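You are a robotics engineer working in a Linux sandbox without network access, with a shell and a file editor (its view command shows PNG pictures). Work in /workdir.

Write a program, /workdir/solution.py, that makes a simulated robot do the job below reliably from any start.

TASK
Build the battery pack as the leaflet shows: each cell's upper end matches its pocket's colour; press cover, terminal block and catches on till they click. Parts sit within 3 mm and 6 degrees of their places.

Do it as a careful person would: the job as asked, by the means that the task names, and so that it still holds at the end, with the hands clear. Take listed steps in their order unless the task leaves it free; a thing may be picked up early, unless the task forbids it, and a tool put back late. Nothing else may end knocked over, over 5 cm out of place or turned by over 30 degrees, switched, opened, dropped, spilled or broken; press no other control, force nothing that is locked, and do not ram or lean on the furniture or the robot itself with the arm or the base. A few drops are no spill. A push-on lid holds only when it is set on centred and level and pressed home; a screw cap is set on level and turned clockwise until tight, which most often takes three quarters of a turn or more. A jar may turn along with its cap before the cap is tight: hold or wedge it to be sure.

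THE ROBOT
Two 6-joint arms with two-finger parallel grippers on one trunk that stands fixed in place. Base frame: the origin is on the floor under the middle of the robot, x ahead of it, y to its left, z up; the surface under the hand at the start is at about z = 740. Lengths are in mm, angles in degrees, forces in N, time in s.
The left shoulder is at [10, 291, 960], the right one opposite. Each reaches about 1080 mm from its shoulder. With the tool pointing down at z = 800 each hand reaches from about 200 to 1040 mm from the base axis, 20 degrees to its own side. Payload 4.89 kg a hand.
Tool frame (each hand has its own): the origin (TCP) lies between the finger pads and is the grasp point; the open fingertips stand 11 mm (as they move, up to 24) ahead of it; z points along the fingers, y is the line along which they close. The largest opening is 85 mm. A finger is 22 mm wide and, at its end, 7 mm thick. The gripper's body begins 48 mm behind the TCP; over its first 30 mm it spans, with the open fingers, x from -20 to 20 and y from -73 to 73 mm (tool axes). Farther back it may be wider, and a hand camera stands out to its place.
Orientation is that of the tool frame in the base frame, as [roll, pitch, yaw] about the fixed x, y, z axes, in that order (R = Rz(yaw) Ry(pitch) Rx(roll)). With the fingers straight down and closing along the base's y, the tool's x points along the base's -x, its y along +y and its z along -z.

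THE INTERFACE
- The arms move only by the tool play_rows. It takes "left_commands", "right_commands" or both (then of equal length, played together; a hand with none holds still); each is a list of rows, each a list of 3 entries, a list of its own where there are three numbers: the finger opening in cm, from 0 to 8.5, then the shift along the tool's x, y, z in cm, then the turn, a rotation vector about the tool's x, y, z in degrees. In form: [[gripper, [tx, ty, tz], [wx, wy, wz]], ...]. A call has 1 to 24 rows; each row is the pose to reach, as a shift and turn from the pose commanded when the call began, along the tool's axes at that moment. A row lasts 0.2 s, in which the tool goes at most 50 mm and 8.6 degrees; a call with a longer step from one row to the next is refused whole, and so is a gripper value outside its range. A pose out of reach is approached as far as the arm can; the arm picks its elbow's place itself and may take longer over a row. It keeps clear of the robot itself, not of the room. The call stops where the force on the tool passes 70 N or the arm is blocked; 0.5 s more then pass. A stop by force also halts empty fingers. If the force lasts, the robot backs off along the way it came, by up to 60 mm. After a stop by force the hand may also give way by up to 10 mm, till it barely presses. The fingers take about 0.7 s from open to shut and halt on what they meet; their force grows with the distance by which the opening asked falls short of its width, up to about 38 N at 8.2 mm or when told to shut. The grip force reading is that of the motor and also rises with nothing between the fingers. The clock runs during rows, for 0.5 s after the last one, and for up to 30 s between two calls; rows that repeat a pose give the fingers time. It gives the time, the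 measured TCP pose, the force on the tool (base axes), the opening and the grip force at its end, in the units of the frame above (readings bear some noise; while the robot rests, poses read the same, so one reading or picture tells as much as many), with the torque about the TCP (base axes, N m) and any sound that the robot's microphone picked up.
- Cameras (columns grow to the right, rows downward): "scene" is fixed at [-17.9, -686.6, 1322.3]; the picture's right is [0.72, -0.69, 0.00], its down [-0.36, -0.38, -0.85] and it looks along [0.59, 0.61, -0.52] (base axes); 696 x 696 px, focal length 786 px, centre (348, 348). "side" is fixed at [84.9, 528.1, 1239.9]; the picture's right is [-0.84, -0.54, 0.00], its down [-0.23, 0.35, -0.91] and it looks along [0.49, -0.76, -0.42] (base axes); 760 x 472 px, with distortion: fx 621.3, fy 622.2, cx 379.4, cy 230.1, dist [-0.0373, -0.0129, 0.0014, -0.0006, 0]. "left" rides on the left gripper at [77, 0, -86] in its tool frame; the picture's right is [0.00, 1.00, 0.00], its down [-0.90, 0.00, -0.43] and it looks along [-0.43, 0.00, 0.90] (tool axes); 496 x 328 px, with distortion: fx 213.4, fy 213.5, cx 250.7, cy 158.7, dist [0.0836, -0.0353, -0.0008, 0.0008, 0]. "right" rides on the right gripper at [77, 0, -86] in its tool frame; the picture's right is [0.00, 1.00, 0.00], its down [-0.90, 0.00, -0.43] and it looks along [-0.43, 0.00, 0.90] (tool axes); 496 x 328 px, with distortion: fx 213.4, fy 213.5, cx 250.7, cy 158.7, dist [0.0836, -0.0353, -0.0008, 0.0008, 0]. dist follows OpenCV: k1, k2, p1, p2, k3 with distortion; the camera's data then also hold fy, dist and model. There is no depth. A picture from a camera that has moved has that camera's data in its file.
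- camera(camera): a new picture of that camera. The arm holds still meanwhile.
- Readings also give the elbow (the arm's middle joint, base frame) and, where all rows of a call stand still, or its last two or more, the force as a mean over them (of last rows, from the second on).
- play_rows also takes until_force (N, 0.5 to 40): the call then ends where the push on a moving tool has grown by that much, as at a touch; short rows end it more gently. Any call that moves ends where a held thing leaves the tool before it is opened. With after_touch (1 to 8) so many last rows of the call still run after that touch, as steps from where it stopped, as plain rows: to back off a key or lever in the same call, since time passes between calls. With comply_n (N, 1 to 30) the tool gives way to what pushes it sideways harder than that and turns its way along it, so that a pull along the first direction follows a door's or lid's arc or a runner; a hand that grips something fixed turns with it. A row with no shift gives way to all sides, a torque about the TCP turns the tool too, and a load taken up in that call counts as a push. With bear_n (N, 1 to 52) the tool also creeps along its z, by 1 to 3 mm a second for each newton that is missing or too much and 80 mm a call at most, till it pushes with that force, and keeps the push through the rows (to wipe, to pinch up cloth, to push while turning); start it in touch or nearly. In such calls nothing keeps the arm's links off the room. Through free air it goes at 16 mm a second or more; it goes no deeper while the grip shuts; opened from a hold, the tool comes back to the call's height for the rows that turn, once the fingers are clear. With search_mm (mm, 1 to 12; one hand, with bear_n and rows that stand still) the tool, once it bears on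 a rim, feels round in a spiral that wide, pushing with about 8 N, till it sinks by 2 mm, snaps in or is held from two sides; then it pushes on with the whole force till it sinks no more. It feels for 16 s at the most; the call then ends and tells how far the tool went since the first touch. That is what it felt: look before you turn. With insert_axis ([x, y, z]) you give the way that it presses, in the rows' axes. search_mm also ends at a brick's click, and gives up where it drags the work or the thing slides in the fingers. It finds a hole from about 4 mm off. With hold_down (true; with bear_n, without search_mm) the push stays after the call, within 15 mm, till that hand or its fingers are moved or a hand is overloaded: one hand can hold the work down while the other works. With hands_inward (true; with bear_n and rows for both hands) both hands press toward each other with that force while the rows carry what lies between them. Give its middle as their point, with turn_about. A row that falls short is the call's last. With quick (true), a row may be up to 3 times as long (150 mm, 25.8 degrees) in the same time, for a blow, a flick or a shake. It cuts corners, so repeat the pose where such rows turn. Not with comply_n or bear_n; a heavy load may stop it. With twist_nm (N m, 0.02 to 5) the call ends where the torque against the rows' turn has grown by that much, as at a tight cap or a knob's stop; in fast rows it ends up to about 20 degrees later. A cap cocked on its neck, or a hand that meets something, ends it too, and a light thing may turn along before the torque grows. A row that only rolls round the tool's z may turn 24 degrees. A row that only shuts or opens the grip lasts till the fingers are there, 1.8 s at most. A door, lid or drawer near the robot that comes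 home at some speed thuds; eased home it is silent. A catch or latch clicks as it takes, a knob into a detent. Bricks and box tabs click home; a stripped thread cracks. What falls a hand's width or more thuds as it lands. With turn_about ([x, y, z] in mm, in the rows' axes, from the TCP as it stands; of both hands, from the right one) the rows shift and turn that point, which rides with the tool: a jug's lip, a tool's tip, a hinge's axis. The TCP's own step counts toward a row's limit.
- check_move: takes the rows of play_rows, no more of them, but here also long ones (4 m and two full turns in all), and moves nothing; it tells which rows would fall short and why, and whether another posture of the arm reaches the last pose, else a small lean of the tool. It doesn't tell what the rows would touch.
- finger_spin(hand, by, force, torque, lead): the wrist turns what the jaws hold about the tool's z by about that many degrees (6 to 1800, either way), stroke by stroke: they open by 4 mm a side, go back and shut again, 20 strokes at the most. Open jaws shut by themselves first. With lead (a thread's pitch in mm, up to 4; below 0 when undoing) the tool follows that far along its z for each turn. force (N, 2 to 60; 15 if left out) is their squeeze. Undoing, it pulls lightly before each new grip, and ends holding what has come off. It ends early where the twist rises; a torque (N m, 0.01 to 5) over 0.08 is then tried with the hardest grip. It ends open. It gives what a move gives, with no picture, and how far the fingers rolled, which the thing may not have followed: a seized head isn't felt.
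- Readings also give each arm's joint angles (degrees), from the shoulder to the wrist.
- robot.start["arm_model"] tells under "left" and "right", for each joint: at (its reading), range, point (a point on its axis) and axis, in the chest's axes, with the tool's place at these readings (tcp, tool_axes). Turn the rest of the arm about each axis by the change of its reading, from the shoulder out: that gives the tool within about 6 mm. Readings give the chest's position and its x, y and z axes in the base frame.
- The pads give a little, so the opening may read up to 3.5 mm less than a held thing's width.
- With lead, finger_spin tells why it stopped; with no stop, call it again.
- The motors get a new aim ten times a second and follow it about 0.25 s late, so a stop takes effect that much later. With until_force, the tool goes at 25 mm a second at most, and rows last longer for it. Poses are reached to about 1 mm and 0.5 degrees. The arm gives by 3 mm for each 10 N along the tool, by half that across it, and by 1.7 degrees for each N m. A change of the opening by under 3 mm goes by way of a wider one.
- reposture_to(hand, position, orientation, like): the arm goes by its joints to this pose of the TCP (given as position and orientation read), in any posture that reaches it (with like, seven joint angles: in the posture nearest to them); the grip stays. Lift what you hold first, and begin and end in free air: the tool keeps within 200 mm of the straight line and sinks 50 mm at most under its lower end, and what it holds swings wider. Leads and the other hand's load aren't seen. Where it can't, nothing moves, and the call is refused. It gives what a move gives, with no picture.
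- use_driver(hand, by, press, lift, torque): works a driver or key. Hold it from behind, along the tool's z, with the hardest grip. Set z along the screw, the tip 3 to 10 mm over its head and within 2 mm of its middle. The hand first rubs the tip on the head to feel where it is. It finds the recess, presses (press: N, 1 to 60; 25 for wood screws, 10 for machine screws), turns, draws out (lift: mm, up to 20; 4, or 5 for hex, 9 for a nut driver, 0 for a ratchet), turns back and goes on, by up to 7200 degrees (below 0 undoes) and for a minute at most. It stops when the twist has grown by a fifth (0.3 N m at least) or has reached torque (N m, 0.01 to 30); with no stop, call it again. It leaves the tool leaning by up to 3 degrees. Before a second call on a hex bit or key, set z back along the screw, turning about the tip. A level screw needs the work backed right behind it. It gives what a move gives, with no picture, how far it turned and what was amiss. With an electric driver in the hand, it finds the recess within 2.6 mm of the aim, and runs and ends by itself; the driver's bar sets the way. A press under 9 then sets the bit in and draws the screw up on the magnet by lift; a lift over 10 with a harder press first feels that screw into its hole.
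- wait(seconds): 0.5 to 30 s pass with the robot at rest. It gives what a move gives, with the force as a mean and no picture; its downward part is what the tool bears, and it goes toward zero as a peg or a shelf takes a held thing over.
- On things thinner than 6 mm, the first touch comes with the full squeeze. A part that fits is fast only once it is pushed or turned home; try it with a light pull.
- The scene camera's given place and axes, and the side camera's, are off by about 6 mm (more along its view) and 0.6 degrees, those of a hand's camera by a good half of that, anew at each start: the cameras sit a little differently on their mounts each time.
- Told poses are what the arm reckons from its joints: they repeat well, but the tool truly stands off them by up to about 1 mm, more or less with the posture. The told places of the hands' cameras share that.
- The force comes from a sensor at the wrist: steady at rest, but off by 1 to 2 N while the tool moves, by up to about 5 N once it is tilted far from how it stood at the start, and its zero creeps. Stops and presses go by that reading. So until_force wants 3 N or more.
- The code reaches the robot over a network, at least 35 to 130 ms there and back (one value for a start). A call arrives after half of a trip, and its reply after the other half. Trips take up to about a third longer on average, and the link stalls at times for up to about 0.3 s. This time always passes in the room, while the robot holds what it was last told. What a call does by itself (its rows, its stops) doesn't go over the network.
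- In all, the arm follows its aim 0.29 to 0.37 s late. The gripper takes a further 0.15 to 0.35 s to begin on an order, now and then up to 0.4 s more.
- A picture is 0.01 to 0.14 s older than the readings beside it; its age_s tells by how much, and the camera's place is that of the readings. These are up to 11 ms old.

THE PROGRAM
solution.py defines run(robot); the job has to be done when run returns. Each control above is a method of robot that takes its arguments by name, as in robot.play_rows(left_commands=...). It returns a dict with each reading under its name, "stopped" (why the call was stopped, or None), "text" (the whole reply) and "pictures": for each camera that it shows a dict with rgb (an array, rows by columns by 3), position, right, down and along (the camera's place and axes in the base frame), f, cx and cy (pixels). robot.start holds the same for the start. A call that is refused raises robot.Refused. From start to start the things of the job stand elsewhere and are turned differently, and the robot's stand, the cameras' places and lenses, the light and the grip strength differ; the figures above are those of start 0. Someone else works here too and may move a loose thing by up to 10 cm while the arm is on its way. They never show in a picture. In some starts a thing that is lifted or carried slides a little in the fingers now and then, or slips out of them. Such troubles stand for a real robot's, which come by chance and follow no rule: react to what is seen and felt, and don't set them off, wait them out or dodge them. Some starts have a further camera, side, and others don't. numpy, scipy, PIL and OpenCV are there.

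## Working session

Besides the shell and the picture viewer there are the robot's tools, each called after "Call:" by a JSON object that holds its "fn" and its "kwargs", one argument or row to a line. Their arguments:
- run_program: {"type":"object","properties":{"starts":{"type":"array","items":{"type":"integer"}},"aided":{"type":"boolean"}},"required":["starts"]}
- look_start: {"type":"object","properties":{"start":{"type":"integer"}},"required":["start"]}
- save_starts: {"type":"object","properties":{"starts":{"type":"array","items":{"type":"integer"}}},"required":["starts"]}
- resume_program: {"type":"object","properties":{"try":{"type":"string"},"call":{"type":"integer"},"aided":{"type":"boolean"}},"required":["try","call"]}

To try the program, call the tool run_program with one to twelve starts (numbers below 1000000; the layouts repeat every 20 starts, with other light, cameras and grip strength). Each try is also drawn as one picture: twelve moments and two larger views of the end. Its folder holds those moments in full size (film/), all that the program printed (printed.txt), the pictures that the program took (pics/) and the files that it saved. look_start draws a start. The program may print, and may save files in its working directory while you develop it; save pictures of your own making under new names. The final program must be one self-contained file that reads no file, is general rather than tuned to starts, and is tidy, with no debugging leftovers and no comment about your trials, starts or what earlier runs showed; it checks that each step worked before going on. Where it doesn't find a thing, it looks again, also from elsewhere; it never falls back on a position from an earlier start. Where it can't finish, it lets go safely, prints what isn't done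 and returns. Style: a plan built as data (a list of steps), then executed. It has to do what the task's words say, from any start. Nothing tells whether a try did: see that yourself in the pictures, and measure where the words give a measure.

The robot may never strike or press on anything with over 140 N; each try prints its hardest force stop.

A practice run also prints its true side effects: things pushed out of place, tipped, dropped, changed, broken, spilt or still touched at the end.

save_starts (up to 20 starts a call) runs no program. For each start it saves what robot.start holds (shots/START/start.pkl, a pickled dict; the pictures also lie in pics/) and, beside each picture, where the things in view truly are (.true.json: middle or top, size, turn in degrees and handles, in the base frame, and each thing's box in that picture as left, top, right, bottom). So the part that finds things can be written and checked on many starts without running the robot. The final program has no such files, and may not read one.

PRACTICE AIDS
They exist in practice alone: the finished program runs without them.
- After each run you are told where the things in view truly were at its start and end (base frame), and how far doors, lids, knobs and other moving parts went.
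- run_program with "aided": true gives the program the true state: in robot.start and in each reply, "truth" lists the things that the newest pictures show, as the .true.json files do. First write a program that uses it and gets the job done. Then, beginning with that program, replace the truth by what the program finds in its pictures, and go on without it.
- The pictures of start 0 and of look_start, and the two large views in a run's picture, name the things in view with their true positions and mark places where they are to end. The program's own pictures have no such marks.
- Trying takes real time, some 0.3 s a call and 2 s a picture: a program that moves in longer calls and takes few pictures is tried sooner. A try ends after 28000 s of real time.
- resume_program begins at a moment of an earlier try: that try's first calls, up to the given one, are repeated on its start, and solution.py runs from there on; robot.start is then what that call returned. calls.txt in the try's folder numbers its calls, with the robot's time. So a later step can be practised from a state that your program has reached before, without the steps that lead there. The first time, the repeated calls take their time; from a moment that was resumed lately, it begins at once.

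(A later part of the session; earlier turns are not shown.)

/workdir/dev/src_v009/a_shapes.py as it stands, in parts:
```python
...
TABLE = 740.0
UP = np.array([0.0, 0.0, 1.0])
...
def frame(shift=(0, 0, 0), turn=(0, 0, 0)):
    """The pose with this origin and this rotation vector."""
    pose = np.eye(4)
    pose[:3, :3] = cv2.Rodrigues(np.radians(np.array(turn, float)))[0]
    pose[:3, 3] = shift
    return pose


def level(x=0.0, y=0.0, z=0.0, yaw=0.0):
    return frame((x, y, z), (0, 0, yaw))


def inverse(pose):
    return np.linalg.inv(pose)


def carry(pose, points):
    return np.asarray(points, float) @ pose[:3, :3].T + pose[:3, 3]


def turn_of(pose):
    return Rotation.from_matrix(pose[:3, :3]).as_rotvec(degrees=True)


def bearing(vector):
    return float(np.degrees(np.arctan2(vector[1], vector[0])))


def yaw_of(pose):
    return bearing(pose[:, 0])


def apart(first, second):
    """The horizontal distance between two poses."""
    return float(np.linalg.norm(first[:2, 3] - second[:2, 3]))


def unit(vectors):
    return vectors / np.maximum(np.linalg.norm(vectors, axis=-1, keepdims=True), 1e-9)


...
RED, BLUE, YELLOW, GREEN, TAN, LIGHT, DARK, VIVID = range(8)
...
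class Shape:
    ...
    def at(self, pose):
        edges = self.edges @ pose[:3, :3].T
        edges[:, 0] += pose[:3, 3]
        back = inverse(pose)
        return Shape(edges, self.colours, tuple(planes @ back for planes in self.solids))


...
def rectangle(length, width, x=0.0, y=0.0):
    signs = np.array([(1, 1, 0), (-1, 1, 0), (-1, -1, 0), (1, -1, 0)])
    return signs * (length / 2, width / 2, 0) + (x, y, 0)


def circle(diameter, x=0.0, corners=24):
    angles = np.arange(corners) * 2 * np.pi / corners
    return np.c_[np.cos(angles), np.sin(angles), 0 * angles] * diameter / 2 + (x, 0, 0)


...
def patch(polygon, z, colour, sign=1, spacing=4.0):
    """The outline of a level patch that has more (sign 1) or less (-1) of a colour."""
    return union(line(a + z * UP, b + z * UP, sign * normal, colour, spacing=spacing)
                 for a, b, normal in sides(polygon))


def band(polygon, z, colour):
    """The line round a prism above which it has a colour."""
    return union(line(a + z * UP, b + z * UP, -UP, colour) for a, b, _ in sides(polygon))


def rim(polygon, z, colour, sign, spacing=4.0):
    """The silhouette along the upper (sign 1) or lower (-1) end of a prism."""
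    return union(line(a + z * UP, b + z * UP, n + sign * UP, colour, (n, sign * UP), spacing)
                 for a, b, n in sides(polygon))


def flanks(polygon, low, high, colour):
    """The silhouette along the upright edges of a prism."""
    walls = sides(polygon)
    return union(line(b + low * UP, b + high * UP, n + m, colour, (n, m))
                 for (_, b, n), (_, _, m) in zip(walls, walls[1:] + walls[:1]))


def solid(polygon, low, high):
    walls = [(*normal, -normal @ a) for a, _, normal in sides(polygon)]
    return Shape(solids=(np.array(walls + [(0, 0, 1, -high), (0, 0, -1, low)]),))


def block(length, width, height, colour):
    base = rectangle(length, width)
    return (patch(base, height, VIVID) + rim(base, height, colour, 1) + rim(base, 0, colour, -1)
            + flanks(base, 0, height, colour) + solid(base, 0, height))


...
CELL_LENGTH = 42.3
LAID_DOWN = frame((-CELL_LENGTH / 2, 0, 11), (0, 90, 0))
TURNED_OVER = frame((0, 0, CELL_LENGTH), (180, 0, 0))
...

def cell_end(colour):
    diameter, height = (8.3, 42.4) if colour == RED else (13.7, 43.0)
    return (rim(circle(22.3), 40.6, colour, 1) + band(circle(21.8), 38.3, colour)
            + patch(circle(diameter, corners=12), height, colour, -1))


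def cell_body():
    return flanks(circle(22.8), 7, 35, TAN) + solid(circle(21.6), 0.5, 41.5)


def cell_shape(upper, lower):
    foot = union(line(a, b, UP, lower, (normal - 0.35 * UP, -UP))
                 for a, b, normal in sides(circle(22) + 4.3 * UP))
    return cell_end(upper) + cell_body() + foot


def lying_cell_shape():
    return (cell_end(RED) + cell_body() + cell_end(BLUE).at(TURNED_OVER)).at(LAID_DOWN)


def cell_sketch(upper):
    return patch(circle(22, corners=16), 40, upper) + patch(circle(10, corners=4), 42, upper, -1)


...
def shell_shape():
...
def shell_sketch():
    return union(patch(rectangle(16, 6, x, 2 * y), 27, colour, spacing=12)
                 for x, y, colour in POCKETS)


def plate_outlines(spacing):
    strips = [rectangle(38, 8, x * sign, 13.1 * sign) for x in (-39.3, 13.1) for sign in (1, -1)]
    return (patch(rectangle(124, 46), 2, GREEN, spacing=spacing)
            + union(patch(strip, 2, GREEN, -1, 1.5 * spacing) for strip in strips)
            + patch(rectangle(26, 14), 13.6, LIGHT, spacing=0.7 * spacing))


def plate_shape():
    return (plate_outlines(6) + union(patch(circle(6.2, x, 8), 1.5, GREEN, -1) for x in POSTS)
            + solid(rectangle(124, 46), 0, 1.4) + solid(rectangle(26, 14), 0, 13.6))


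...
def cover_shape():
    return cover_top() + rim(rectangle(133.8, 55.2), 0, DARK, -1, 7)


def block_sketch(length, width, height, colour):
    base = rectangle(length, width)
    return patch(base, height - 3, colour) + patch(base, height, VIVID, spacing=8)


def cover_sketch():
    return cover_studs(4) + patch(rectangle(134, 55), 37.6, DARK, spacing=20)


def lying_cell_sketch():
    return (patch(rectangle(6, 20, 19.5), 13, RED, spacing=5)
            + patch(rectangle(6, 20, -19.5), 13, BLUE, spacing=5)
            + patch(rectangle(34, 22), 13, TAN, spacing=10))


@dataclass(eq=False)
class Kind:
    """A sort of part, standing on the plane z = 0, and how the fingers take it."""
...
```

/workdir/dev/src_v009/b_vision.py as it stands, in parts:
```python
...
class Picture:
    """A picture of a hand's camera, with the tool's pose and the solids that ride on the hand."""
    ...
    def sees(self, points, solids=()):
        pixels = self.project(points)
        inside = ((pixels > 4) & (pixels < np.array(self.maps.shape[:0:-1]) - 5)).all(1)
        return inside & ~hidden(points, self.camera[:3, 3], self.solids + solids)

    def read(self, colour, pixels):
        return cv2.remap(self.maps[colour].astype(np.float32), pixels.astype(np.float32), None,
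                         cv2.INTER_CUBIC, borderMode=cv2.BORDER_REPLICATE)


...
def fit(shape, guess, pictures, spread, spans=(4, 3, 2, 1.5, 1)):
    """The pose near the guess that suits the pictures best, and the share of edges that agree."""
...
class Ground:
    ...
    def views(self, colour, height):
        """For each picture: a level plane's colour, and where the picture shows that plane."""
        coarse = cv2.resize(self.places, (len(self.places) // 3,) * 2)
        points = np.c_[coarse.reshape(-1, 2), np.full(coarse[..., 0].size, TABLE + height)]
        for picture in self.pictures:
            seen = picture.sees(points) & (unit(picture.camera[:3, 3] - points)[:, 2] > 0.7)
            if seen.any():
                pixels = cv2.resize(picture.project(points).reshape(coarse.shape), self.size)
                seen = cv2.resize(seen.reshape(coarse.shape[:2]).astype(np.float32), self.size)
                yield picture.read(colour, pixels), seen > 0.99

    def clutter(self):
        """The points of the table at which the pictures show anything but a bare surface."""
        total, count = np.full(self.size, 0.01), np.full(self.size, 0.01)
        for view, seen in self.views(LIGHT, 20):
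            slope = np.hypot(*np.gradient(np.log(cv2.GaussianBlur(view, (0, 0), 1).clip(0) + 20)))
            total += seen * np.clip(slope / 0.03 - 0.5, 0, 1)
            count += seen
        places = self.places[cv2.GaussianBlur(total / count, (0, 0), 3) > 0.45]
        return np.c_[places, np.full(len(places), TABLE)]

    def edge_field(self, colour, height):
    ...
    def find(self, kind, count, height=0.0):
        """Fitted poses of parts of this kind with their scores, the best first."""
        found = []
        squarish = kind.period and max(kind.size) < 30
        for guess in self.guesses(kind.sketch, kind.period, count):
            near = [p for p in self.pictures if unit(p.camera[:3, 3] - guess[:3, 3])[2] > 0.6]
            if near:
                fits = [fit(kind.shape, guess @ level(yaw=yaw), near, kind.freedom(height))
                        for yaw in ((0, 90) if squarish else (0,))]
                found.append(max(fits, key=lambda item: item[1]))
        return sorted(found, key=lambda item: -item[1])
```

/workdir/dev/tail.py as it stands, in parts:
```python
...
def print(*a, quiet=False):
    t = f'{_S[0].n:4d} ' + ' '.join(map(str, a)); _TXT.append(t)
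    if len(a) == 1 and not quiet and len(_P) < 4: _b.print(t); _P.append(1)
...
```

View /workdir/dev/b.png

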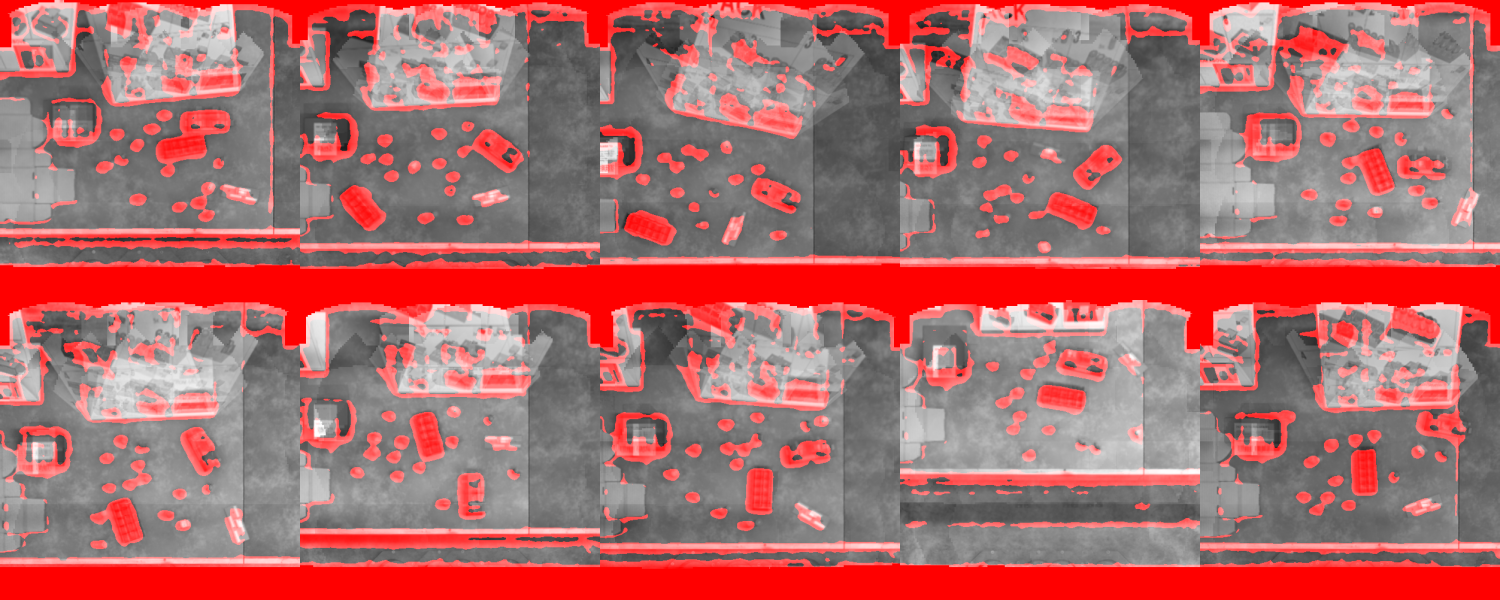

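```bash
cd /workdir && python3 - <<'EOF'
import re
p='src/a_shapes.py';s=open(p).read()
a=s.index('def cell_end(colour):');b=s.index('def cell_sketch')
s=s[:a]+'''def cell_body():
    return flanks(circle(22.8), 7, 35, TAN) + solid(circle(21.6), 0.5, 41.5)


def cell_shape(upper):
    button, height = (8.3, 42.4) if upper == RED else (13.7, 43.0)
    return (cell_body() + rim(circle(22.3), 40.6, upper, 1) + band(circle(21.8), 38.3, upper)
            + patch(circle(button, corners=12), height, upper, -1))


def lying_cell_shape():
    red, blue = (rim(circle(21.5), 42.3, colour, 1) + band(circle(21.8), 38.0, colour)
                 + flanks(circle(22), 38.5, 41.5, colour) for colour in (RED, BLUE))
    return (cell_body() + red + blue.at(TURNED_OVER)).at(LAID_DOWN)


'''+s[b:]
a=s.index('@dataclass(eq=False)\nclass Kind')
s=s[:a]+'''# ---------------------------------------------------------------- parts

@dataclass(eq=False)
class Kind:
    """A sort of part, resting on the plane z = 0 one way up, and how the fingers take it."""
    name: str
    size: tuple
    shape: Shape
    sketch: Shape  # a few level outlines, to search a wide area with
    period: float  # the least turn after which it looks the same; 0 if it is round
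    widths: dict = None  # between the fingers, for each yaw of the hand on the part
    tip_height: float = 0.0  # of the fingertips over the part's foot
    socket: np.ndarray = None  # the corners of its opening

    def freedom(self, height=0.0):
        """How far a fit may shift and turn a resting part, along and about its own axes."""
        return 20, 20, height, 0, 0, 20 if self.period else 0


@dataclass(eq=False)
class Part:
    kind: Kind
    pose: np.ndarray  # in the base frame; in the tool's frame while it is held
    examined: bool = False  # it is known which way up it is
    put_ready: bool = False  # it was set down so that it can be taken as it is needed

    def distance(self, points):
        """The distance of points from the box or cylinder that holds the part."""
        length, width, height = self.kind.size
        x, y, z = np.abs(carry(inverse(self.pose), points)).T
        if not self.kind.period:
            x, y = np.hypot(x, y), 0 * y
        return np.linalg.norm(np.maximum([x - length / 2, y - width / 2, z - height], 0), axis=0)


def block_kinds(name, size, socket, colour):
    """A block as it should stand, and the three other ways in which it can rest."""
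    for how, tip, yaw in (("", 0, 0), (" on its side", -90, 0), (" on its side", -90, 90),
                          (" upside down", 180, 0)):
        turn = frame(turn=(0, tip, 0)) @ level(yaw=yaw)
        length, width, height = box = np.abs(carry(turn, size)).round()
        rest = level(z=height / 2) @ turn @ level(z=-size[2] / 2)
        yield Kind(name + how, tuple(box), block(*box, colour), block_sketch(*box, colour),
                   360 if tip % 180 else 180, {0: width, 90: length}, height - 14,
                   carry(rest, rectangle(*socket)))


CELL_SIZE = (22, 22, CELL_LENGTH)

SHELL = Kind("shell", (134, 55, 54), shell_shape(), shell_sketch(), 360)
RED_CELL = Kind("cell, red end up", CELL_SIZE, cell_shape(RED), cell_sketch(RED), 0, {0: 22}, 30)
BLUE_CELL = Kind("cell, blue end up", CELL_SIZE, cell_shape(BLUE), cell_sketch(BLUE), 0, {0: 22}, 30)
LYING_CELL = Kind("cell on its side", (CELL_LENGTH, 22, 22), lying_cell_shape(),
                  lying_cell_sketch(), 360, {0: 22, 90: 43})
PLATE = Kind("link plate", (124, 46, 13.6), plate_shape(), plate_outlines(14), 180, {0: 14}, 4)
COVER = Kind("cover", (134, 55, 73.6), cover_shape(), cover_sketch(), 180, {0: 26, 90: 30}, 41)
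TERMINALS = tuple(block_kinds("terminal block", (28, 22, 15), (16.6, 12.6), YELLOW))
CATCHES = tuple(block_kinds("catch", (16, 26, 18), (8.6, 16.6), RED))
TERMINAL, CATCH = TERMINALS[0], CATCHES[0]

FAMILIES = [(RED_CELL, BLUE_CELL, LYING_CELL), (PLATE,), (COVER,), TERMINALS, CATCHES]

# The next quarter turn that brings a part from how it rests to how it is wanted: the hand's yaw
# on it, how it rests afterwards, and the hand's yaw on it then. Its top goes away from the camera.
TURNS = {
    (RED_CELL, BLUE_CELL): (0, LYING_CELL, 0),
    (BLUE_CELL, RED_CELL): (0, LYING_CELL, 180),
    (LYING_CELL, BLUE_CELL): (0, BLUE_CELL, 0),
    (LYING_CELL, RED_CELL): (180, RED_CELL, 0),
    **{(kinds[before], kinds[0]): (0, kinds[after], yaw)
       for kinds in (TERMINALS, CATCHES) for before, after, yaw in ((1, 0, 0), (2, 0, 90), (3, 1, 0))},
}
'''
open(p,'w').write(s)

p='src/b_vision.py';s=open(p).read()
s=s.replace('''        places = self.places[cv2.GaussianBlur(total / count, (0, 0), 3) > 0.45]
        return np.c_[places, np.full(len(places), TABLE)]
''','''        return self.places[cv2.GaussianBlur(total / count, (0, 0), 3) > 0.45]
''')
s=s.replace('''            near = [p for p in self.pictures if unit(p.camera[:3, 3] - guess[:3, 3])[2] > 0.6]
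            if near:
''','''            top = carry(guess, [kind.size[2] * UP])
            near = [picture for picture in self.pictures if picture.overlooks(top, 0.6)[0]]
            if len(near) >= min(2, len(self.pictures)):
''')
s=s.replace('''            seen = picture.sees(points) & (unit(picture.camera[:3, 3] - points)[:, 2] > 0.7)
''','''            seen = picture.overlooks(points, 0.7)
''')
s=s.replace('''    def read(self, colour, pixels):''','''    def overlooks(self, points, steepness):
        """Which points it sees from above, at an angle whose sine is at least the steepness."""
        return self.sees(points) & (unit(self.camera[:3, 3] - points)[:, 2] > steepness)

    def read(self, colour, pixels):''')
open(p,'w').write(s)
EOF
cat > src/c_hand.py <<'EOF'


# ---------------------------------------------------------------- grips

DOWN = frame(turn=(0, 180, 0))  # fingers down, camera on the robot's side
PADS = level(z=18)  # where the fingers hold a part, in the tool's frame
TIP = 6.3  # how far the shut fingers reach beyond that
TURNING_LEAN = 30.0  # of the hand before a quarter turn, toward its camera
FINGER_ROOM = 12.0  # how much wider than a part the fingers open to take it


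@dataclass
class Grip:
    """A way to hold a part. Poses are in the part's frame."""
    tool: np.ndarray
    width: float
    outcome: Part  # how the part will rest when it is set down
    detour: bool = False  # it only serves to bring the part to where it can be taken as needed


def lowest_pads(lean):
    """How close to the table the pads of a leaning hand may come."""
    return 3 + TIP * np.cos(np.radians(lean)) + 11 * abs(np.sin(np.radians(lean)))


def tool_on(pads, lean):
    return pads @ frame(turn=(0, -lean, 0)) @ DOWN @ inverse(PADS)


def grip_pose(kind, yaw=0.0, lean=0.0, offset=0.0):
    height = max(kind.tip_height + TIP, lowest_pads(lean))
    return tool_on(level(z=height, yaw=yaw) @ level(offset), lean)


def carrying_grips(kind, goal):
    """The grips that leave a part the same way up: straight, leaning or off its middle."""
    spins = range(0, 360, 180 if kind.period else 15)
    variants = [(0, 0), (10, 0), (20, 0), (0, -6), (0, 6)]
    for (yaw, width), spin, (lean, offset) in product(kind.widths.items(), spins, variants):
        yield Grip(grip_pose(kind, yaw + spin, lean, offset), width, Part(kind, level()),
                   bool(kind is not goal or lean or offset))


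def turning_grips(kind, goal):
    """The grips from which a part can be given its next quarter turn."""
    yaw, turned, yaw_after = TURNS[kind, goal]
    before, after = kind.size[2] / 2, turned.size[2] / 2
    pads = level(x=-max(5, lowest_pads(TURNING_LEAN - 90) - after),
                 z=max(3, lowest_pads(TURNING_LEAN) - before))
    for spin in range(0, 360, kind.period or 15):
        middle = level(z=before, yaw=yaw + spin)
        outcome = middle @ frame(turn=(0, -90, 0)) @ inverse(level(z=after, yaw=yaw_after))
        yield Grip(tool_on(middle @ pads, TURNING_LEAN), kind.widths[0], Part(turned, outcome))


def grips(kind, goal):
    return [*carrying_grips(kind, goal), *(() if kind is goal else turning_grips(kind, goal))]


# ---------------------------------------------------------------- hands

ROW_SHIFT, ROW_TURN, ROWS_A_CALL = 40.0, 8.0, 20
WRIST = (0, 0, -242)  # in the tool's frame
REACH = (310, 885)  # of the wrist from the arm's first axis, with ease
GIVE = 0.3  # of the arm, in mm a newton
EMPTY_GAP = 8.0


class Setback(Exception):
    """Something did not work as meant; the step may be tried again."""


def tip_reach(gap):
    """How far the fingertips stand ahead of the TCP at this opening."""
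    return float(np.interp(gap, (0, 25, 40, 55, 70, 85), (24.3, 24.2, 23, 20.3, 16.3, 11)))


def gripper_shape(gap):
    """The solids of the gripper that hide things from its camera, in the tool's frame."""
    shape = solid(rectangle(60, 100), -75, -48)
    for side in (1, -1):
        shape += solid(rectangle(24, 10, 0, side * (gap / 2 + 5)), -20, tip_reach(gap) + 1)
        shape += solid(rectangle(40, 36, 0, side * (gap / 2 + 15)), -48, tip_reach(gap) - 38)
    return shape


def gripper_balls(gap):
    """Balls (x, y, z, radius) round the fingers, body, camera and wrist, in the tool's frame."""
    half = [(x, gap / 2 + 4, z, 5) for x in (-7, 7) for z in (19, 5)]
    half += [(0, gap / 2 + 14, -25, 18), (0, 42, -58, 26)]
    return np.array(half + [(x, -y, z, radius) for x, y, z, radius in half]
                    + [(0, 0, -105, 40), (0, 0, -160, 42), (80, 0, -100, 32), (*WRIST, 70)])


def raised(pose, by):
    return level(z=by) @ pose


def attitude(tool):
    """The tool's lean from straight down (about x and y) and its yaw."""
    axis = np.cross(-UP, tool[:3, 2])
    lean = unit(axis) * np.degrees(np.arctan2(np.linalg.norm(axis), -tool[2, 2]))
    return np.array([*lean[:2], yaw_of(frame(turn=-lean) @ tool @ DOWN)])


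def leans(tool):
    return np.linalg.norm(attitude(tool)[:2]) > 3


def straightened(tool):
    return level(*tool[:3, 3], attitude(tool)[2]) @ DOWN


def path(start, end, pace):
    """Tool poses, one for each row; the yaw never passes through a half turn."""
    first, last = attitude(start), attitude(end)
    shift = end[:3, 3] - start[:3, 3]
    turn = np.linalg.norm((last - first)[:2]) + abs(last[2] - first[2])
    count = int(max(np.linalg.norm(shift) / pace, turn / ROW_TURN)) + 1
    for share in np.arange(1, count + 1) / count:
        lean_x, lean_y, yaw = first + (last - first) * share
        yield frame(start[:3, 3] + shift * share, (lean_x, lean_y, 0)) @ level(yaw=yaw) @ DOWN


class Hand:
    """One arm with its gripper and camera. Both hands share the newest readings."""

    def __init__(self, robot, side, readings):
        self.robot, self.side, self.readings = robot, side, readings
        self.base = np.array(robot.start["arm_model"][side]["point"][0][:2])
        self.outward = np.sign(self.base[1])
        self.opening = 85.0
        self.load = None
        self.clicks = 0
        self.parked = False
        self.calibrated = False
        told = robot.start["pictures"][side]
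        camera = frame(told["position"])
        axes = np.array([told["right"], told["down"], told["along"]]).T
        camera[:3, :3] = Rotation.from_matrix(axes).as_matrix()
        self.mount = inverse(self.pose) @ camera

    @property
    def pose(self):
        turn = Rotation.from_euler("xyz", self.readings[self.side + "_orientation"], degrees=True)
        return frame(self.readings[self.side + "_position"], turn.as_rotvec(degrees=True))

    @property
    def gap(self):
        return self.readings[self.side + "_finger_gap"]

    def heading(self, pose):
        return bearing(pose[:2, 3] - self.base)

    def stretch(self, tool):
        return float(np.linalg.norm(carry(tool, WRIST)[:2] - self.base))

    def strain(self, tool):
        """How awkward a pose is for this arm: up to 1 within easy reach, far more beyond it."""
        off_middle = abs(self.stretch(tool) - np.mean(REACH)) / (np.ptp(REACH) / 2)
        return off_middle ** 2 + (10 * off_middle if off_middle > 1 else 0)

    def within_reach(self, tool):
        """The nearest pose that this arm reaches with ease."""
        excess = self.stretch(tool) - np.clip(self.stretch(tool), REACH[0] + 20, REACH[1] - 10)
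        return level(*-excess * unit(tool[:2, 3] - self.base)) @ tool

    def balls(self, tool, gap):
        """The middles and radii of balls round the hand and the forearm's end at this pose."""
        balls = gripper_balls(gap)
        forearm = carry(level(*carry(tool, WRIST), self.heading(tool)), (-100, 60 * self.outward, 0))
        return np.vstack([carry(tool, balls[:, :3]), forearm]), np.append(balls[:, 3], 85)

    def rows(self, steps):
        return {self.side + "_commands": [
            [self.opening / 10, (step[:3, 3] / 10).tolist(), turn_of(step).tolist()]
            for step in steps]}

    def way(self, waypoints, pace=ROW_SHIFT):
        """The poses that lead through these ones, with a halt at each."""
        legs = zip((self.pose, *waypoints), waypoints)
        return [pose for start, end in legs for pose in (*path(start, end, pace), end)][:-1]

    def reaches(self, *waypoints):
        poses = self.way(waypoints)
        some = poses[::-(len(poses) // ROWS_A_CALL + 1)][::-1]
        reply = self.robot.check_move(**self.rows(inverse(self.pose) @ pose for pose in some))
        return "fall short" not in reply["text"]

    def play(self, steps, **options):
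        """Plays poses given relative to the tool. Tells whether the call ran to its end."""
        reply = self.robot.play_rows(**self.rows(steps), **options)
        self.readings.update(reply)
        self.clicks += any(sound in str(reply.get("heard")) for sound in ("snap", "click"))
        if self.load and self.gap < EMPTY_GAP:
            lost, self.load = self.load, None
            raise Setback(f"the {lost.kind.name} slipped out of the fingers")
        return not reply["stopped"]

    def move(self, *waypoints, pace=ROW_SHIFT, rest=0):
        """Goes through free air by way of these tool poses."""
        for remaining in (waypoints, waypoints[-1:]):
            poses = [self.pose] + self.way(remaining, pace) + [waypoints[-1]] * rest
            for first in range(1, len(poses), ROWS_A_CALL):
                back = inverse(poses[first - 1])
                if not self.play([back @ pose for pose in poses[first:first + ROWS_A_CALL]]):
                    raise Setback(f"the {self.side} arm was stopped on its way")
            miss = inverse(self.pose) @ waypoints[-1]
            if np.linalg.norm(miss[:3, 3]) < 5 and np.linalg.norm(turn_of(miss)) < 2:
                return
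        raise Setback(f"the {self.side} arm fell short of a pose")

    def feel(self, tool, force, pace=4.0):
        """Goes slowly toward a pose. Tells whether something was touched on the way."""
        back = inverse(self.pose)
        pace = max(pace, np.linalg.norm((back @ tool)[:3, 3]) / ROWS_A_CALL)
        steps = [back @ pose for pose in path(self.pose, tool, pace)]
        return not self.play(steps, until_force=force)

    def steer(self, tool, tolerance):
        """Comes down the last bit onto a pose, until the tool is that close to it sideways."""
        for height in (3.0, 2.0, 1.5, 1.0, 0.5, 0.0):
            self.move(raised(tool, height), rest=1)
            if apart(tool, self.pose) < tolerance:
                break

    def press(self, force, **options):
        """Pushes along the fingers with this force, then eases off again."""
        self.play([np.eye(4)] * 6, bear_n=force, **options)
        self.play([level(z=-GIVE * force)])

    def set_fingers(self, opening):
        self.opening = opening
        self.play([np.eye(4)] * 3)

    def close_on(self, part, grip):
        """Shuts the fingers, which centre and square the part between them."""
        offset = (inverse(self.pose) @ part.pose @ grip.tool)[:3, 3]
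        self.set_fingers(0.0)
        if not grip.width - 4.5 < self.gap < grip.width + 2:
            self.set_fingers(max(grip.width, self.gap) + FINGER_ROOM)
            raise Setback(f"the fingers missed the {part.kind.name}")
        held = frame(offset * (1, 0, 1)) @ inverse(grip.tool)
        self.load = Part(grip.outcome.kind, held @ grip.outcome.pose)

    def release(self, room):
        """Opens the fingers by this much and lifts them off the part."""
        self.load = None
        self.set_fingers(self.gap + room)
        self.move(raised(self.pose, 30), pace=15)

    def outline(self, with_load=True):
        """The shape of what rides on the hand, in the tool's frame."""
        shape = gripper_shape(self.gap)
        return shape + self.load.kind.shape.at(self.load.pose) if self.load and with_load else shape

    def look(self, with_load=True):
        data = self.robot.camera(camera=self.side)["pictures"][self.side]
        return Picture(data, self, self.pose, self.outline(with_load))

    def look_past_load(self):
        """Takes a picture, and notes from it how far the part has slid down in the fingers."""
        picture = self.look(with_load=False)
        taken = picture.tool @ self.load.pose
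        seen, score = fit(self.load.kind.shape, taken, [picture], (0.3, 1, 6, 0, 0, 0),
                          (6, 4, 3, 2, 1.5, 1))
        slide = taken[2, 3] - seen[2, 3]
        print('held', round(score, 2), round(slide, 1), self.gap)
        if slide > 2:
            self.load.pose = self.load.pose @ level(z=-slide)
        picture.solids = self.outline().at(picture.tool).solids
        return picture
EOF
```

```text
(no output)
```

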